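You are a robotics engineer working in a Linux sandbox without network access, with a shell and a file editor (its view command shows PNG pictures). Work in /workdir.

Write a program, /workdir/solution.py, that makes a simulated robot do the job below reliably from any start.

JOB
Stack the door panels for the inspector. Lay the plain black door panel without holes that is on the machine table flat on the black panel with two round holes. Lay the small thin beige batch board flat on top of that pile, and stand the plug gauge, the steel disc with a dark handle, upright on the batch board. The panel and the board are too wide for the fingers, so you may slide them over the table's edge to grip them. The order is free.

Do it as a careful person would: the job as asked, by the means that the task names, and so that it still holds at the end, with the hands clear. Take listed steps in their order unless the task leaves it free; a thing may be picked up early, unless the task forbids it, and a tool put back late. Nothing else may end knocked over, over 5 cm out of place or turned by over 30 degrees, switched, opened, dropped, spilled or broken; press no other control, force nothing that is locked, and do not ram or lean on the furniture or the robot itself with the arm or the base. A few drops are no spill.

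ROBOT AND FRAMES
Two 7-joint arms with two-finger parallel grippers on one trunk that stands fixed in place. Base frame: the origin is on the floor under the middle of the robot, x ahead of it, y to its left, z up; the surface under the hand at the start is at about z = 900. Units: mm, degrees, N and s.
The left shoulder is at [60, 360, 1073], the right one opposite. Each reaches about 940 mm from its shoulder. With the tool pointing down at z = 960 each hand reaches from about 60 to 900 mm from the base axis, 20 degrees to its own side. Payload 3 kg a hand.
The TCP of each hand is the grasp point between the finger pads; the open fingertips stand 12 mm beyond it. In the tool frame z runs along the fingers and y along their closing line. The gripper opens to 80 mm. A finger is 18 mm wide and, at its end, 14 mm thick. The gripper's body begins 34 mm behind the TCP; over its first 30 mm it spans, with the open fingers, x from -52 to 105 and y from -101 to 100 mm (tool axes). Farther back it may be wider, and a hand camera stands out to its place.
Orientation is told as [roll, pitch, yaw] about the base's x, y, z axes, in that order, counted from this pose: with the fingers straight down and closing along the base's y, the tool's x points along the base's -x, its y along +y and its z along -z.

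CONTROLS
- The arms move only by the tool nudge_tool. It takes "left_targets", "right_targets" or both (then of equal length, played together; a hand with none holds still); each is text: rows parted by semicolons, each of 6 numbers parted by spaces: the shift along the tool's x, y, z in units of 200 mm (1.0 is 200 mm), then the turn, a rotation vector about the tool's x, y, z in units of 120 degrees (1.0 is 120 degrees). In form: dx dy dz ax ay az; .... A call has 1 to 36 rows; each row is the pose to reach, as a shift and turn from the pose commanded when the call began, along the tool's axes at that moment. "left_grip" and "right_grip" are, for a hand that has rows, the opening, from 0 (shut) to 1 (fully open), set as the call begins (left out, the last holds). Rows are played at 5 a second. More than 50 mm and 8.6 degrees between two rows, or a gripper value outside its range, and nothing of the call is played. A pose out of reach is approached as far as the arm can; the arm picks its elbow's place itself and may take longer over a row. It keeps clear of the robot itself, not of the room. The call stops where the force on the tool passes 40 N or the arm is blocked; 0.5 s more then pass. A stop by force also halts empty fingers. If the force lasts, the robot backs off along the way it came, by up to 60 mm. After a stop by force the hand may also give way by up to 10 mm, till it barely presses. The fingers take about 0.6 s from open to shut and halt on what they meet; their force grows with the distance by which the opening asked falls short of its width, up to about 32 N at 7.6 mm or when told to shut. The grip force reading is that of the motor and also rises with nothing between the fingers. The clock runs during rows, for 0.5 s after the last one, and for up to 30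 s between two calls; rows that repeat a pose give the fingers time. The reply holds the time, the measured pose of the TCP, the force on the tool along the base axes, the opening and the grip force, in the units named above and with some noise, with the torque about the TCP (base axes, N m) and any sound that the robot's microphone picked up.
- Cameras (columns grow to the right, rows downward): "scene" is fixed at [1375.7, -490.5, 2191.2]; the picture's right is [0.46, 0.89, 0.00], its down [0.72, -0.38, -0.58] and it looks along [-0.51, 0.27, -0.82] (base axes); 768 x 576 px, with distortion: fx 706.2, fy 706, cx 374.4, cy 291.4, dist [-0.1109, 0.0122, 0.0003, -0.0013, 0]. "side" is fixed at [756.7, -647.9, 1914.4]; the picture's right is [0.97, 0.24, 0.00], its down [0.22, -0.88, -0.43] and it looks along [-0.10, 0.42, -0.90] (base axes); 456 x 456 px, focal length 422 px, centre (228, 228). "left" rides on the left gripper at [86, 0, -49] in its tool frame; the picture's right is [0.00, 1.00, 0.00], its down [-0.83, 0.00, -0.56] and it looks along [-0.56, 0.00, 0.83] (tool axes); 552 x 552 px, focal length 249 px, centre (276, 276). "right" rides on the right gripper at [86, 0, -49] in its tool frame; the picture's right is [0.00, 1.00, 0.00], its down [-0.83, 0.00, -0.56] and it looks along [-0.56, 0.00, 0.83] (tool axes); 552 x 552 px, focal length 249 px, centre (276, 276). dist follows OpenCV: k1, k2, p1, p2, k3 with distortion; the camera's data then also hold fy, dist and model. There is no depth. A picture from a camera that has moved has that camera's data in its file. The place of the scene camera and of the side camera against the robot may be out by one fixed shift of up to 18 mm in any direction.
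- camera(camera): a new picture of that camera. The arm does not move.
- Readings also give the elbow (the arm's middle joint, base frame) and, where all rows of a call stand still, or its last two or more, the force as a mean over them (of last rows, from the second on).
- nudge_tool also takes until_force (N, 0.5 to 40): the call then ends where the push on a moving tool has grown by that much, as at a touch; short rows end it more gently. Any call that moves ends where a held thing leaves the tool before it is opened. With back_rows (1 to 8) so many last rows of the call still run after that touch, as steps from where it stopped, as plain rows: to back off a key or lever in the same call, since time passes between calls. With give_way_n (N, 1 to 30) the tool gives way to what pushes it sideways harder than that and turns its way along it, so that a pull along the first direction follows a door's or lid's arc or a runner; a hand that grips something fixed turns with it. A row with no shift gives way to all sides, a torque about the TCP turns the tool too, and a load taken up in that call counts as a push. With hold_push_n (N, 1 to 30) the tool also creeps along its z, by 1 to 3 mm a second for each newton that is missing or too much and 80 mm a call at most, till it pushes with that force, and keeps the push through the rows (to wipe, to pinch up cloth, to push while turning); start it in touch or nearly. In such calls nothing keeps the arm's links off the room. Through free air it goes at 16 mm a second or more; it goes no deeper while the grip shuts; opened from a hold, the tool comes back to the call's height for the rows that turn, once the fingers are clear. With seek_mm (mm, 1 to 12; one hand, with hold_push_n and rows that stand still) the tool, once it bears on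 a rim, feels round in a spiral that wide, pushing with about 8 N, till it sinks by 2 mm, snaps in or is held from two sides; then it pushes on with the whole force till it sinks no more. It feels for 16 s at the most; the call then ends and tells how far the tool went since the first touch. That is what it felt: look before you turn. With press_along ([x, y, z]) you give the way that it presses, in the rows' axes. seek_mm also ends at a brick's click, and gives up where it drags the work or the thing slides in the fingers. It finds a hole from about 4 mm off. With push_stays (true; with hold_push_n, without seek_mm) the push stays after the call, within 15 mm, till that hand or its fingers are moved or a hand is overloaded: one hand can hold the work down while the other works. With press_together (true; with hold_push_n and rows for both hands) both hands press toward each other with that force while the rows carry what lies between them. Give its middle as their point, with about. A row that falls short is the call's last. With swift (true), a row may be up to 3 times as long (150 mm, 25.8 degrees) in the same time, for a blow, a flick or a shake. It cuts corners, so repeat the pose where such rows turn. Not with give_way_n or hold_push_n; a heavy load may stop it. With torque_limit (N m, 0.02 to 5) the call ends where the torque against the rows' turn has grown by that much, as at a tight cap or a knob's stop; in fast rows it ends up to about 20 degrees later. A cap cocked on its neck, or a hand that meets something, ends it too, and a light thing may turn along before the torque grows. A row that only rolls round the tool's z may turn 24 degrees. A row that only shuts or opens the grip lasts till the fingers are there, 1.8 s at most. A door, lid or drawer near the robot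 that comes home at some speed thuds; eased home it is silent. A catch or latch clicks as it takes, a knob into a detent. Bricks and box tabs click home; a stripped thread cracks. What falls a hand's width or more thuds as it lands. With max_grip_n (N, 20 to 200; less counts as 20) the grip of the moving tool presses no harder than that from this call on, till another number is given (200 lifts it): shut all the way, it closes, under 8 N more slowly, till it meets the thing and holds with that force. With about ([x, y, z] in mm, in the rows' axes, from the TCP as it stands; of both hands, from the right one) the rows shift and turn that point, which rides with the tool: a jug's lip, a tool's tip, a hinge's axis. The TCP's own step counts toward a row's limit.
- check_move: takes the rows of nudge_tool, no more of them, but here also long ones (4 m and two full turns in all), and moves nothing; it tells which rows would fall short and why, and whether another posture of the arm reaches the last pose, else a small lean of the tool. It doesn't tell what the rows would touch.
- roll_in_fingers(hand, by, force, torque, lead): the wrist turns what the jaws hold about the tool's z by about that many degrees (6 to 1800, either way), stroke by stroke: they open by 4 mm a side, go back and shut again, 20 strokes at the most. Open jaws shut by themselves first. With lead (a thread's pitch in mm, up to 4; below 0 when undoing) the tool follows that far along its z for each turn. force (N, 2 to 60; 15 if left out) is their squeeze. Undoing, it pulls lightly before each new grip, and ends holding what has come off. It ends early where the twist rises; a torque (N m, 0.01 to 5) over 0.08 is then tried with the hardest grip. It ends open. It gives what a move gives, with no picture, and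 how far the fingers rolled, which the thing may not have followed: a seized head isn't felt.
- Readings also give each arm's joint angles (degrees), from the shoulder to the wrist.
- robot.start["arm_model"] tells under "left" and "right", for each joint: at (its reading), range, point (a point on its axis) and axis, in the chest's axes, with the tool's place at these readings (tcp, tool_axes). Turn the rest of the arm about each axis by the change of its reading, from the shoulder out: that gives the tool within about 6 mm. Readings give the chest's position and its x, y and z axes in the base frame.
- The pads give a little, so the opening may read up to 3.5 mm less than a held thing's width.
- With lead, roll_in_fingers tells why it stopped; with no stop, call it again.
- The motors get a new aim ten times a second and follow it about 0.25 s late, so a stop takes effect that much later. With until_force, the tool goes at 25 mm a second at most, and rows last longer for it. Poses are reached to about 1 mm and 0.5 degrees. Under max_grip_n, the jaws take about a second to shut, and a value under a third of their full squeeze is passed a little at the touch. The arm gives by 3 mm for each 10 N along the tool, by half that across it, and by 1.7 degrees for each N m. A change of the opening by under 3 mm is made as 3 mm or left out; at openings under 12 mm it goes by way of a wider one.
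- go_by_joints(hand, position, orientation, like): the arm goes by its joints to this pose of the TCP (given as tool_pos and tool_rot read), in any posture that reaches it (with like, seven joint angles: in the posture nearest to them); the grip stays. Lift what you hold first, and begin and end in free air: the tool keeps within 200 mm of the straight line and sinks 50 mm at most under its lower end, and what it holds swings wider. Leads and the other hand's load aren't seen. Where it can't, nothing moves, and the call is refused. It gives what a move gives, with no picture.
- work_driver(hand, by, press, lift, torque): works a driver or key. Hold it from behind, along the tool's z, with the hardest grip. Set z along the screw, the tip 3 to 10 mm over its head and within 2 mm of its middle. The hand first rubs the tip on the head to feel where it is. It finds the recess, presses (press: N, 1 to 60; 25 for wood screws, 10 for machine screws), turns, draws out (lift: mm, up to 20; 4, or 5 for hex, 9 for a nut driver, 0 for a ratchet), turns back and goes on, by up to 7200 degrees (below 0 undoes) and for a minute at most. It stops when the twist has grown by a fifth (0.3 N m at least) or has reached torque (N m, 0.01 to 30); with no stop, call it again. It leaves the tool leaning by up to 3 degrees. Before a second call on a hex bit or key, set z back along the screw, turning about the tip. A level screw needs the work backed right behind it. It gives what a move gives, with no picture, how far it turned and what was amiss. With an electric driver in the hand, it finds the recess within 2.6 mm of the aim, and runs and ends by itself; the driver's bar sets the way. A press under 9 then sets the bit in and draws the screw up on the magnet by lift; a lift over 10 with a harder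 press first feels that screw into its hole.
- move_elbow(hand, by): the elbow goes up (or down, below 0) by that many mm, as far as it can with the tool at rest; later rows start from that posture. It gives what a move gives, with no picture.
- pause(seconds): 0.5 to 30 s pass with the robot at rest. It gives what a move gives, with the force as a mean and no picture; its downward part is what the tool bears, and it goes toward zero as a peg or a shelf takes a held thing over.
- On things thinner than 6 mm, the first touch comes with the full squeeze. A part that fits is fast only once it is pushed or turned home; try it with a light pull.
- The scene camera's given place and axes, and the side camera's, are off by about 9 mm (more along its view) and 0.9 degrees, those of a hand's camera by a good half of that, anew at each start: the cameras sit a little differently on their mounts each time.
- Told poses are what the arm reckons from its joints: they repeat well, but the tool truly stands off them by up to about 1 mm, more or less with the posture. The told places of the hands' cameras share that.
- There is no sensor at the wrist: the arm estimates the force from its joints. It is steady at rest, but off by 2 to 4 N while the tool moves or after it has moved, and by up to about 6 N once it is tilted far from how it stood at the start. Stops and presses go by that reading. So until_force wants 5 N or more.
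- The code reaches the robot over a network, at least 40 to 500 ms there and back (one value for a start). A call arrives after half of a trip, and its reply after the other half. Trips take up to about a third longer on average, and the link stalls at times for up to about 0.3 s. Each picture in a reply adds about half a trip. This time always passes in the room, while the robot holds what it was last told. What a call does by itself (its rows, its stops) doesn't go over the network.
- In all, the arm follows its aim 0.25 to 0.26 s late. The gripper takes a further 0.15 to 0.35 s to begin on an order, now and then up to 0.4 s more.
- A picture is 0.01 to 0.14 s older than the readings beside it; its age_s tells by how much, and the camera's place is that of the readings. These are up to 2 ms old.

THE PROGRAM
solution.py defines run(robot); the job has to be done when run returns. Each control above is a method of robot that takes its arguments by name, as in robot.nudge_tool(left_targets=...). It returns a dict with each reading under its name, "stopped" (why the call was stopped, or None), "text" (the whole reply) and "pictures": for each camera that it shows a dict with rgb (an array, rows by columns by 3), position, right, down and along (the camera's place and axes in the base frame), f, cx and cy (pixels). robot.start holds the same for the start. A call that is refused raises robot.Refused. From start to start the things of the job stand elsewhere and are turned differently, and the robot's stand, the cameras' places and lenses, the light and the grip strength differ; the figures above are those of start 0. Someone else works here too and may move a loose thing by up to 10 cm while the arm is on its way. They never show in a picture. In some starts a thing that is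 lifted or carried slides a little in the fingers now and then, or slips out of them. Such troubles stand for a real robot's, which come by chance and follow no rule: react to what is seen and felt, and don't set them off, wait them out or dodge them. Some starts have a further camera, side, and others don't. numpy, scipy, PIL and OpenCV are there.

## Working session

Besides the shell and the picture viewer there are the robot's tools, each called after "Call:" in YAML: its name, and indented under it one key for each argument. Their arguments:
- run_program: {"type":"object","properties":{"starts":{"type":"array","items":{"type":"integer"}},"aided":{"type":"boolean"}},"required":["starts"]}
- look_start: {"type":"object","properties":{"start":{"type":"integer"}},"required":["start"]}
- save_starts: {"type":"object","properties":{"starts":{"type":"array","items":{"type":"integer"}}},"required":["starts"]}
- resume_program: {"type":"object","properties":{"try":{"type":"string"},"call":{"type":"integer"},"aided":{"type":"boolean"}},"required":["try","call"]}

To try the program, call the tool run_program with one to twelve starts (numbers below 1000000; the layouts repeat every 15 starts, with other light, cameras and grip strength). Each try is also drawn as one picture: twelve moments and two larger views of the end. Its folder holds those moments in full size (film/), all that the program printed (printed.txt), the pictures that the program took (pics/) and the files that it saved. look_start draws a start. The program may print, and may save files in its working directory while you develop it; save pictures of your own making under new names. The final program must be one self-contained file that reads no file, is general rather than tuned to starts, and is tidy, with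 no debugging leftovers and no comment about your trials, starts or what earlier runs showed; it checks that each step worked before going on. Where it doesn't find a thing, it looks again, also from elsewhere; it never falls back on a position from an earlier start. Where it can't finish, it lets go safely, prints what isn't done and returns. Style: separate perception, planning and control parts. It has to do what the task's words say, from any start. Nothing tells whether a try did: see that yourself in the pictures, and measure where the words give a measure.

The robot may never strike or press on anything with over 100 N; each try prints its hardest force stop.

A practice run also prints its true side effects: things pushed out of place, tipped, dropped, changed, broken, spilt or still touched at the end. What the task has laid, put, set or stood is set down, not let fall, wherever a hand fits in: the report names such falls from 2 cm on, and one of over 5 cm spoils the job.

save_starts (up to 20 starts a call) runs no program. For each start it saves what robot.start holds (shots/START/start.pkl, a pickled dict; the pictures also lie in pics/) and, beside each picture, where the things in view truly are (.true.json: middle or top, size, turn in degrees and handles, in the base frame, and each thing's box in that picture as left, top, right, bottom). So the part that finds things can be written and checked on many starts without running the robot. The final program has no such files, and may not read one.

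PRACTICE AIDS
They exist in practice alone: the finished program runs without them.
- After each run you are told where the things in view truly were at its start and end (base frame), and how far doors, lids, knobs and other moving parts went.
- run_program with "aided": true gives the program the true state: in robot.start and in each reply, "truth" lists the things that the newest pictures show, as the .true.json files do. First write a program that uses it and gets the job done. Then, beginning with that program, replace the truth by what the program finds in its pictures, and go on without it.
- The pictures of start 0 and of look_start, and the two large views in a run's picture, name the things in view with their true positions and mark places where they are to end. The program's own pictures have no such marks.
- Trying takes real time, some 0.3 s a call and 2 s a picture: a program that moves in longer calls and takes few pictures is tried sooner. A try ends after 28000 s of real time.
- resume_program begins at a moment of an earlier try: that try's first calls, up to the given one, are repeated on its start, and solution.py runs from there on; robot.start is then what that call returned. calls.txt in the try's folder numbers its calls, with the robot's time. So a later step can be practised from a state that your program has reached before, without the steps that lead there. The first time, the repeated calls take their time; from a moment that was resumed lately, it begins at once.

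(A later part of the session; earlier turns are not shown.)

View /workdir/runs/035_start401/film.png

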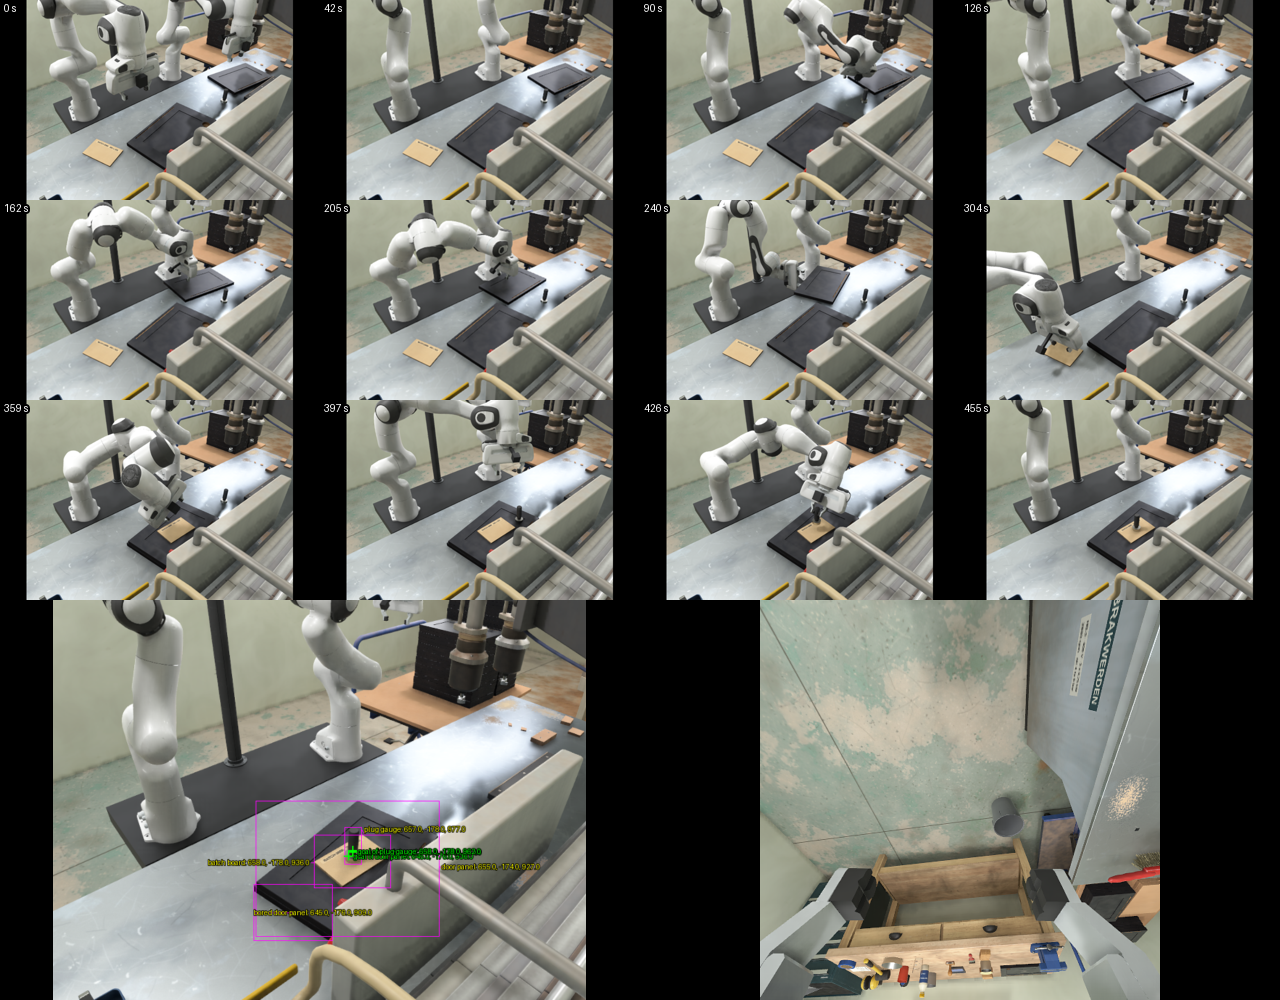

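```bash
cd /workdir && cmp solution.py out/final_v1.py && wc solution.py && ls dev parts && grep -n '"side"\|side' solution.py | grep -i 'camera\|"side"' 
```

```text
  2974  17016 149155 solution.py
dev:
__pycache__
aided.py
brief.sh
calib.py
colstat.py
covered.py
data.py
dbg.py
dbg1.py
dbg2.py
dbg_carry.py
dbg_grid.py
feas.py
final.py
fing.py
fitgauge.py
fitmach.py
forced.py
frames.py
gq.py
harness.py
kin0.py
lint.py
logged.py
logview.py
lying.py
m2.py
m3.py
m4.py
m5.py
mach.py
mq.py
mshow.py
notes.sh
null1.py
overlay.py
par.sh
plantest.py
predict.py
replay.py
res.py
resall.py
resan.py
resumed.py
rshow.py
sheets.py
show.py
slidesim.py
slips.py
sol.py
squaretest.py
ss.sh
tmach.py
truth.py
tstart.py
xp.py

parts:
00_head.py
10_geometry.py
20_robot_model.py
30_workplace.py
40_views.py
42_shapes.py
44_search.py
45_belief.py
46_sight.py
50_space.py
52_motion.py
54_skills.py
56_looks.py
70_control.py
72_handling.py
80_job.py
160:    With roll 0 the fingers close level and the hand camera is on the underside; with roll
```

```bash
cd /workdir && sed -n 1,420p solution.py
```

```text
"""Stack two door panels, a batch board and a plug gauge on a boring machine's table."""

import copy
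import itertools
import math
from contextlib import contextmanager
from dataclasses import dataclass, replace
from functools import cached_property, partial

import cv2
import numpy as np
from scipy import linalg, ndimage, optimize, spatial
from scipy.sparse import csgraph, csr_matrix
from scipy.spatial.transform import Rotation


# ======================================================================================
# Geometry
# ======================================================================================

AHEAD, LEFT, UP = np.eye(3)
TOOL_DOWN = np.diag([-1.0, 1.0, -1.0])


def unit(v):
    v = np.asarray(v, float)
    return v / np.linalg.norm(v, axis=-1, keepdims=True)


def wrap(angle, period=360.0):
    """The angle brought into -period/2 .. period/2."""
    return (angle + period / 2) % period - period / 2


def heading_vector(heading):
    return np.array([math.cos(math.radians(heading)), math.sin(math.radians(heading)), 0.0])


def heading_of(v):
    return math.degrees(math.atan2(v[1], v[0]))


def dot(a, b):
    return (a * b).sum(-1)


def leading(flags):
    """How many of the flags are true before the first that is not."""
    return len(flags) if np.all(flags) else int(np.argmin(flags))


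def cross_matrix(v):
    return np.array([[0, -v[2], v[1]], [v[2], 0, -v[0]], [-v[1], v[0], 0]])


def turn_about(axis, degrees):
    """The rotation about a unit axis by one angle, or one for each of many."""
    cross, angle = cross_matrix(axis), np.radians(degrees)[..., None, None]
    return np.eye(3) + np.sin(angle) * cross + (1 - np.cos(angle)) * (cross @ cross)


def frame(position=(0, 0, 0), axes=None):
    """A pose as a 4 x 4 matrix."""
    pose = np.eye(4)
    pose[:3, 3] = position
    if axes is not None:
        pose[:3, :3] = axes
    return pose


def frames(positions, axes):
    poses = np.tile(np.eye(4), (len(positions), 1, 1))
    poses[:, :3, 3], poses[:, :3, :3] = positions, axes
    return poses


def flat_frame(x, y, z, yaw):
    return frame((x, y, z), turn_about(UP, yaw))


def place_of(pose):
    """The x, y and yaw of a pose."""
    return np.array([*pose[:2, 3], heading_of(pose[:3, 1]) - 90])


def place_frames(places, height=0.0):
    return frames(places * (1, 1, 0) + height * UP, turn_about(UP, places[:, 2]))


def rest_of(pose):
    """The height and tilt of a pose."""
    return inverse(place_frames(place_of(pose)[None])[0]) @ pose


def moved_to(pose, place):
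    """The pose with the same height and tilt at another place."""
    return place_frames(place[None])[0] @ rest_of(pose)


def is_upright(pose):
    return pose[2, 2] > 0.7


def inverse(pose):
    return frame(-pose[:3, :3].T @ pose[:3, 3], pose[:3, :3].T)


def apply(pose, points):
    return np.asarray(points, float) @ pose[:3, :3].T + pose[:3, 3]


def shifted(pose, by):
    """The pose moved by a vector of the base frame."""
    return frame(pose[:3, 3] + by, pose[:3, :3])


def backed_off(pose, distance):
    """The tool pose drawn back along the fingers."""
    return shifted(pose, -distance * pose[:3, 2])


def pose_gap(a, b):
    """Distance in mm and angle in degrees between two poses."""
    cosine = (np.trace(a[:3, :3].T @ b[:3, :3]) - 1) / 2
    return np.linalg.norm(a[:3, 3] - b[:3, 3]), math.degrees(math.acos(min(1.0, max(-1.0, cosine))))


def nearest_pose(poses, pose):
    """The number of the one among the poses that is most like this one."""
    return int(np.argmin([sum(pose_gap(pose, other)) for other in poses]))


def interpolate(start, poses, step=40.0, turn=7.0):
    """Straight ways from start through the poses, cut into short steps (start left out)."""
    steps = []
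    for end in poses:
        distance, angle = pose_gap(start, end)
        count = max(1, math.ceil(max(distance / step, angle / turn) - 1e-6))
        shares = np.arange(1, count + 1)[:, None] / count
        twist = Rotation.from_matrix(start[:3, :3].T @ end[:3, :3]).as_rotvec()
        steps.append(frames(start[:3, 3] + shares * (end[:3, 3] - start[:3, 3]),
                            start[:3, :3] @ Rotation.from_rotvec(shares * twist).as_matrix()))
        start = end
    return np.concatenate(steps)


def subdivide(corners, steps):
    """Straight ways through rows of numbers, cut so that no number changes by more than its step."""
    corners = np.asarray(corners, float)
    parts = [corners[:1]]
    for start, end in itertools.pairwise(corners):
        count = max(1, math.ceil(np.max(np.abs(end - start) / steps)))
        parts.append(np.linspace(start, end, count + 1)[1:])
    return np.concatenate(parts)


def tool_axes(heading, pitch, roll):
    """Axes of a tool that points along a heading, pitched below the level.

    With roll 0 the fingers close level and the hand camera is on the underside; with roll
    90 or -90 one finger is above the other.
    """
    ahead = heading_vector(heading)
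    z = ahead * math.cos(math.radians(pitch)) - UP * math.sin(math.radians(pitch))
    y = turn_about(z, roll) @ heading_vector(heading + 90)
    return np.column_stack([cross_matrix(y) @ z, y, z])


@dataclass(frozen=True)
class Block:
    """A box given by the pose of its middle and its size."""
    pose: np.ndarray
    size: tuple

    @staticmethod
    def spanning(pose, x, y, z):
        """The box that spans these ranges along the axes of a pose."""
        low, high = np.array([x, y, z], float).T
        return Block(pose @ frame((low + high) / 2), tuple(high - low))

    @property
    def middle(self):
        return self.pose[:3, 3]

    @property
    def yaw(self):
        return heading_of(self.pose[:3, 0])

    @property
    def top(self):
        return self.middle[2] + self.size[2] / 2

    def grown(self, by):
        return Block(self.pose, tuple(np.add(self.size, 2 * by)))

    def outline(self, grow=0.0):
        """The corners of the top face, counter-clockwise."""
        x, y, z = np.array(self.size) / 2 + [grow, grow, 0]
        return apply(self.pose, [(x, y, z), (-x, y, z), (-x, -y, z), (x, -y, z)])

    def covers(self, point, margin=0.0):
        """Whether a point lies over or under the box, at least margin inside its outline."""
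        local = apply(inverse(self.pose), point)
        return np.all(np.abs(local[..., :2]) <= np.array(self.size[:2]) / 2 - margin, axis=-1)

    def gap_to(self, other):
        """A lower bound of the level distance between two flat boxes (below 0: they overlap)."""
        gaps = []
        for a, b in ((self, other), (other, self)):
            corners = apply(inverse(a.pose), b.outline())[:, :2]
            half = np.array(a.size[:2]) / 2
            gaps += [*(corners.min(0) - half), *(-half - corners.max(0))]
        return max(gaps)


# ======================================================================================
# Model of the robot: kinematics and shape
# ======================================================================================

HANDS = ("left", "right")
FINGERTIP = 12.0            # the fingertips stand this far beyond the TCP
FINGER_THICKNESS = 14.0
PALM = 34.0                 # the gripper's body begins this far behind the TCP
FULL_OPENING = 80.0
HAND_CAMERA = frame((86, 0, -49), np.array([[0, 1, 0], [-0.829, 0, -0.559], [-0.559, 0, 0.829]]).T)

# Balls that fill the right arm (the left is its mirror image): link, place from the shoulder
# with all joints at zero, radius.
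ARM_BALLS = np.array([
    (1, 0, -70, 0, 60), (1, 0, -30, -50, 60), (1, 0, 0, -120, 60),
    (2, 0, 70, 0, 60), (2, 0, 0, 0, 62), (2, 0, 30, 60, 60), (2, 0, 0, 125, 60), (2, 0, 0, 180, 58),
    (3, 0, 0, 225, 60), (3, 35, 25, 270, 58), (3, 82, 58, 316, 55), (3, 82, 10, 316, 55),
    (4, 82, -58, 316, 55), (4, 40, -25, 365, 58), (4, 0, 0, 412, 58),
    (5, 0, 0, 470, 58), (5, 0, 35, 515, 52), (5, 0, 70, 560, 42), (5, 0, 85, 605, 40),
    (5, 0, 90, 650, 42), (5, 0, 75, 700, 54),
    (6, 0, 0, 700, 54), (6, -45, 0, 700, 52), (6, -88, 0, 660, 50), (6, -88, 0, 710, 50),
    (7, -88, 0, 760, 48), (7, -88, 0, 790, 46)], float)

# Balls that fill the gripper's body and its camera: place in the tool frame, radius.
HAND_BALLS = np.array(
    [(x, y, -46, 13) for x in (-10, 10) for y in (-89, -60, -30, 0, 30, 60, 89)]
    + [(0, y, -75, 30) for y in (-73, -37, 0, 37, 73)]
    + [(0, -62, -118, 28), (0, 62, -118, 28), (-32, 0, -68, 28), (50, 0, -72, 24), (86, 0, -56, 30)], float)

# Balls that hold the wrist, on the tool's axis, with some room to spare.
WRIST_BALLS = np.array([(0, 0, -117, 56), (0, 0, -147, 58), (0, 0, -197, 60), (0, 0, -247, 60)], float)

# Balls that fill one finger: x, distance from the pad's face, z in the tool frame, radius.
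FINGER_BALLS = np.array([(-3, 7, 5, 7.5), (3, 7, 5, 7.5), (0, 9, -8, 10), (0, 15, -24, 12)], float)

# The stand that carries the arms, and its mast: ranges of x, y and z in the base frame.
STAND = [((-230, 155), (-495, 495), (680, 742)),
         ((-235, -155), (-40, 40), (740, 1500)), ((-280, -60), (-130, 130), (1470, 1750)),
         ((-95, 135), (270, 450), (740, 830)), ((-95, 135), (-450, -270), (740, 830)),
         ((-10, 130), (290, 430), (830, 900)), ((-10, 130), (-430, -290), (830, 900))]


def turned(axis, angles, vectors):
    """Vectors turned about one axis, each by its own angle in radians."""
    along = dot(vectors, axis)[..., None] * axis
    return (along + np.cos(angles)[..., None] * (vectors - along)
            + np.sin(angles)[..., None] * (vectors @ cross_matrix(axis).T))


def angle_about(axis, start, end):
    """The turn about an axis that takes one vector to the other."""
    return np.arctan2(dot(start @ cross_matrix(axis).T, end),
                      dot(start, end) - dot(start, axis) * dot(end, axis))


def angles_for(axis, vector, direction, wanted):
    """The two turns of a vector that give it the wanted part along a direction (NaN if none)."""
    fixed = dot(vector, axis) * dot(direction, axis)
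    cosine, sine = dot(vector, direction) - fixed, dot(vector @ cross_matrix(axis).T, direction)
    with np.errstate(invalid="ignore", divide="ignore"):
        spread = np.arccos((wanted - fixed) / np.hypot(cosine, sine))
    return np.arctan2(sine, cosine) + np.array([spread, -spread])


class ArmModel:
    """Kinematics of one arm; every method works on many postures at once."""

    def __init__(self, description, chest):
        self.low, self.high = np.array(description["range"], float).T
        points = apply(chest, description["point"])
        axes = unit(np.array(description["axis"]) @ chest[:3, :3].T)
        tool = chest @ frame(description["tcp"],
                             Rotation.from_matrix(np.array(description["tool_axes"]).T).as_matrix())
        self._set_joints(points, axes, tool)
        links = self.links(-np.array([description["at"]], float))[0]
        self._set_joints(np.array([apply(link, p) for link, p in zip(links, points)]),
                         np.array([link[:3, :3] @ a for link, a in zip(links, axes)]), links[6] @ tool)
        self.shoulder, self.elbow, self.wrist = self.points[[1, 3, 5]]
        self.ball_links = ARM_BALLS[:, 0].astype(int) - 1
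        mirror = (1, -np.sign(self.shoulder[1]), 1)
        self.ball_places = np.column_stack([ARM_BALLS[:, 1:4] * mirror + self.shoulder,
                                            np.ones(len(ARM_BALLS))])

    def _set_joints(self, points, axes, tool):
        self.points, self.axes, self.tool_at_zero = points, axes, tool
        self._twists = np.zeros((7, 4, 4))
        for twist, point, axis in zip(self._twists, points, axes):
            twist[:3, :3] = cross_matrix(axis)
            twist[:3, 3] = -np.cross(axis, point)
        self._twists_squared = self._twists @ self._twists

    def links(self, postures):
        """How each link has moved from where it is with all joints at zero."""
        angles = np.radians(postures)[..., None, None]
        links = np.eye(4) + np.sin(angles) * self._twists + (1 - np.cos(angles)) * self._twists_squared
        for joint in range(1, 7):
            links[:, joint] = links[:, joint - 1] @ links[:, joint]
        return links

    def tools(self, postures):
        return self.links(postures)[:, 6] @ self.tool_at_zero

    def tool(self, posture):
        return self.tools(np.array([posture], float))[0]

    def bulge(self, posture, other):
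        """How far the tool leaves its straight line when the joints go straight from one posture to another."""
        first, middle, last = self.tools(np.linspace(posture, other, 3))[:, :3, 3]
        return np.linalg.norm(middle - (first + last) / 2)

    def balls(self, postures):
        """The middles of the arm's balls and the tool's pose."""
        links = self.links(postures)
        middles = np.einsum("nbij,bj->nbi", links[:, self.ball_links, :3], self.ball_places)
        return middles, links[:, 6] @ self.tool_at_zero

    def limit_margin(self, postures):
        return np.minimum(postures - self.low, self.high - postures).min(-1)

    def solve(self, goals, spacing=8.0, margin=6.0):
        """All postures that reach the goal poses, with the last joint stepped through its range.

        Gives the number of the goal that each posture reaches, and the postures.
        """
        axis = self.axes
        lasts = np.radians(np.arange(self.low[6] + margin, self.high[6] - margin, spacing))[:, None, None]
        undone = np.eye(4) - np.sin(lasts) * self._twists[6] + (1 - np.cos(lasts)) * self._twists_squared[6]
        link = ((goals @ inverse(self.tool_at_zero))[:, None] @ undone).reshape(-1, 4, 4)
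        source = np.arange(len(link))
        joints = np.zeros((len(link), 7))
        joints[:, 6] = np.tile(lasts.ravel(), len(goals))

        def branch(joint, angles):
            """Keeps those of the two angles of each posture that the joint can take."""
            angles = self._into_range(joint, angles)
            side, kept = np.nonzero(np.abs(np.degrees(angles) - (self.low[joint] + self.high[joint]) / 2)
                                    < (self.high[joint] - self.low[joint]) / 2 - margin)
            branched = joints[kept]
            branched[:, joint] = angles[side, kept]
            return source[kept], branched, kept

        upper, fore = self.shoulder - self.elbow, self.wrist - self.elbow
        reach = link[:, :3, :3] @ self.wrist + link[:, :3, 3] - self.shoulder
        source, joints, _ = branch(3, angles_for(axis[3], fore, upper,
                                                 (upper @ upper + fore @ fore - dot(reach, reach)) / 2))
        from_hand = -np.einsum("nij,ni->nj", link[source, :3, :3], reach[source])
        from_forearm = turned(axis[3], -joints[:, 3], upper) - fore
        source, joints, kept = branch(5, angles_for(axis[5], from_hand, axis[4], from_forearm @ axis[4]))
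        joints[:, 4] = angle_about(axis[4], turned(axis[5], joints[:, 5], from_hand[kept]), from_forearm[kept])
        ball = np.array([axis[2], axis[1]])[:, None]
        for joint in (3, 4, 5):
            ball = turned(axis[joint], -joints[:, joint], ball)
        along, across = np.einsum("nij,knj->kni", link[source, :3, :3], ball)
        source, joints, kept = branch(1, angles_for(axis[1], axis[2], axis[0], along @ axis[0]))
        joints[:, 0] = angle_about(axis[0], turned(axis[1], joints[:, 1], axis[2]), along[kept])
        joints[:, 2] = angle_about(axis[2], axis[1], turned(axis[1], -joints[:, 1],
                                                            turned(axis[0], -joints[:, 0], across[kept])))
        postures = np.degrees(self._into_range(slice(None), joints))
        inside = self.limit_margin(postures) >= margin - 1e-6
        return source[inside] // len(lasts), postures[inside]

    def _into_range(self, joint, angles):
        middle = np.radians(self.low[joint] + self.high[joint]) / 2
        return middle + wrap(angles - middle, 2 * math.pi)

    def track(self, postures, goals):
        """The postures after a short step to the goal poses, and the strain of that step.

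        Like the arm's controller, this moves the joints as little as it can. The strain is the
        most that a joint turns for 40 mm or 7 degrees of the tool, and infinite if it falls behind.
        """
        before, sizes = postures, []
        for _ in range(3):
            links = self.links(postures)
            tools = links[:, 6] @ self.tool_at_zero
            axes = np.einsum("njab,jb->nja", links[:, :, :3, :3], self.axes)
            points = np.einsum("njab,jb->nja", links[:, :, :3, :3], self.points) + links[:, :, :3, 3]
            jacobian = np.concatenate([np.cross(axes, tools[:, None, :3, 3] - points) / 1000, axes], axis=2)
            turn = goals[..., :3, :3] @ tools[:, :3, :3].transpose(0, 2, 1)
            error = np.concatenate([(goals[..., :3, 3] - tools[:, :3, 3]) / 1000,
                                    (turn[:, [2, 0, 1], [1, 2, 0]] - turn[:, [1, 2, 0], [2, 0, 1]]) / 2], axis=1)
            square = jacobian.transpose(0, 2, 1) @ jacobian + 1e-4 * np.eye(6)
            motion = (jacobian @ np.linalg.solve(square, error[..., None]))[..., 0]
            postures = postures + np.clip(np.degrees(motion), -40, 40)
            sizes.append(np.linalg.norm(error / np.repeat([0.04, 0.12], 3), axis=1))
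        strain = np.abs(postures - before).max(1) / np.maximum(sizes[0], 0.3)
        return postures, np.where(sizes[-1] < 0.05, strain, np.inf)


# ======================================================================================
# Model of the workplace and the things
# ======================================================================================

PANEL_SIZE = (360.0, 225.0, 18.0)
PANEL_RECESS = 2.4          # the field inside a panel's frame lies this much lower
PANEL_FIELD = (260.0, 125.0, PANEL_RECESS)
FRAME_WIDTH = (PANEL_SIZE[1] - PANEL_FIELD[1]) / 2
BOARD_SIZE = (140.0, 90.0, 6.0)
GAUGE_SIZE = (35.0, 35.0, 77.0)
SIZES = {"bored": PANEL_SIZE, "plain": PANEL_SIZE, "board": BOARD_SIZE, "gauge": GAUGE_SIZE}   # from the bottom up
SUPPORTS = {upper: lower for lower, upper in itertools.pairwise(SIZES)}
TABLE_HEIGHT = 900.0

# The machine frame has its origin on the table's front edge, in front of the nearer boring
# head; x points into the table, y along the edge and z up from the table top.
```

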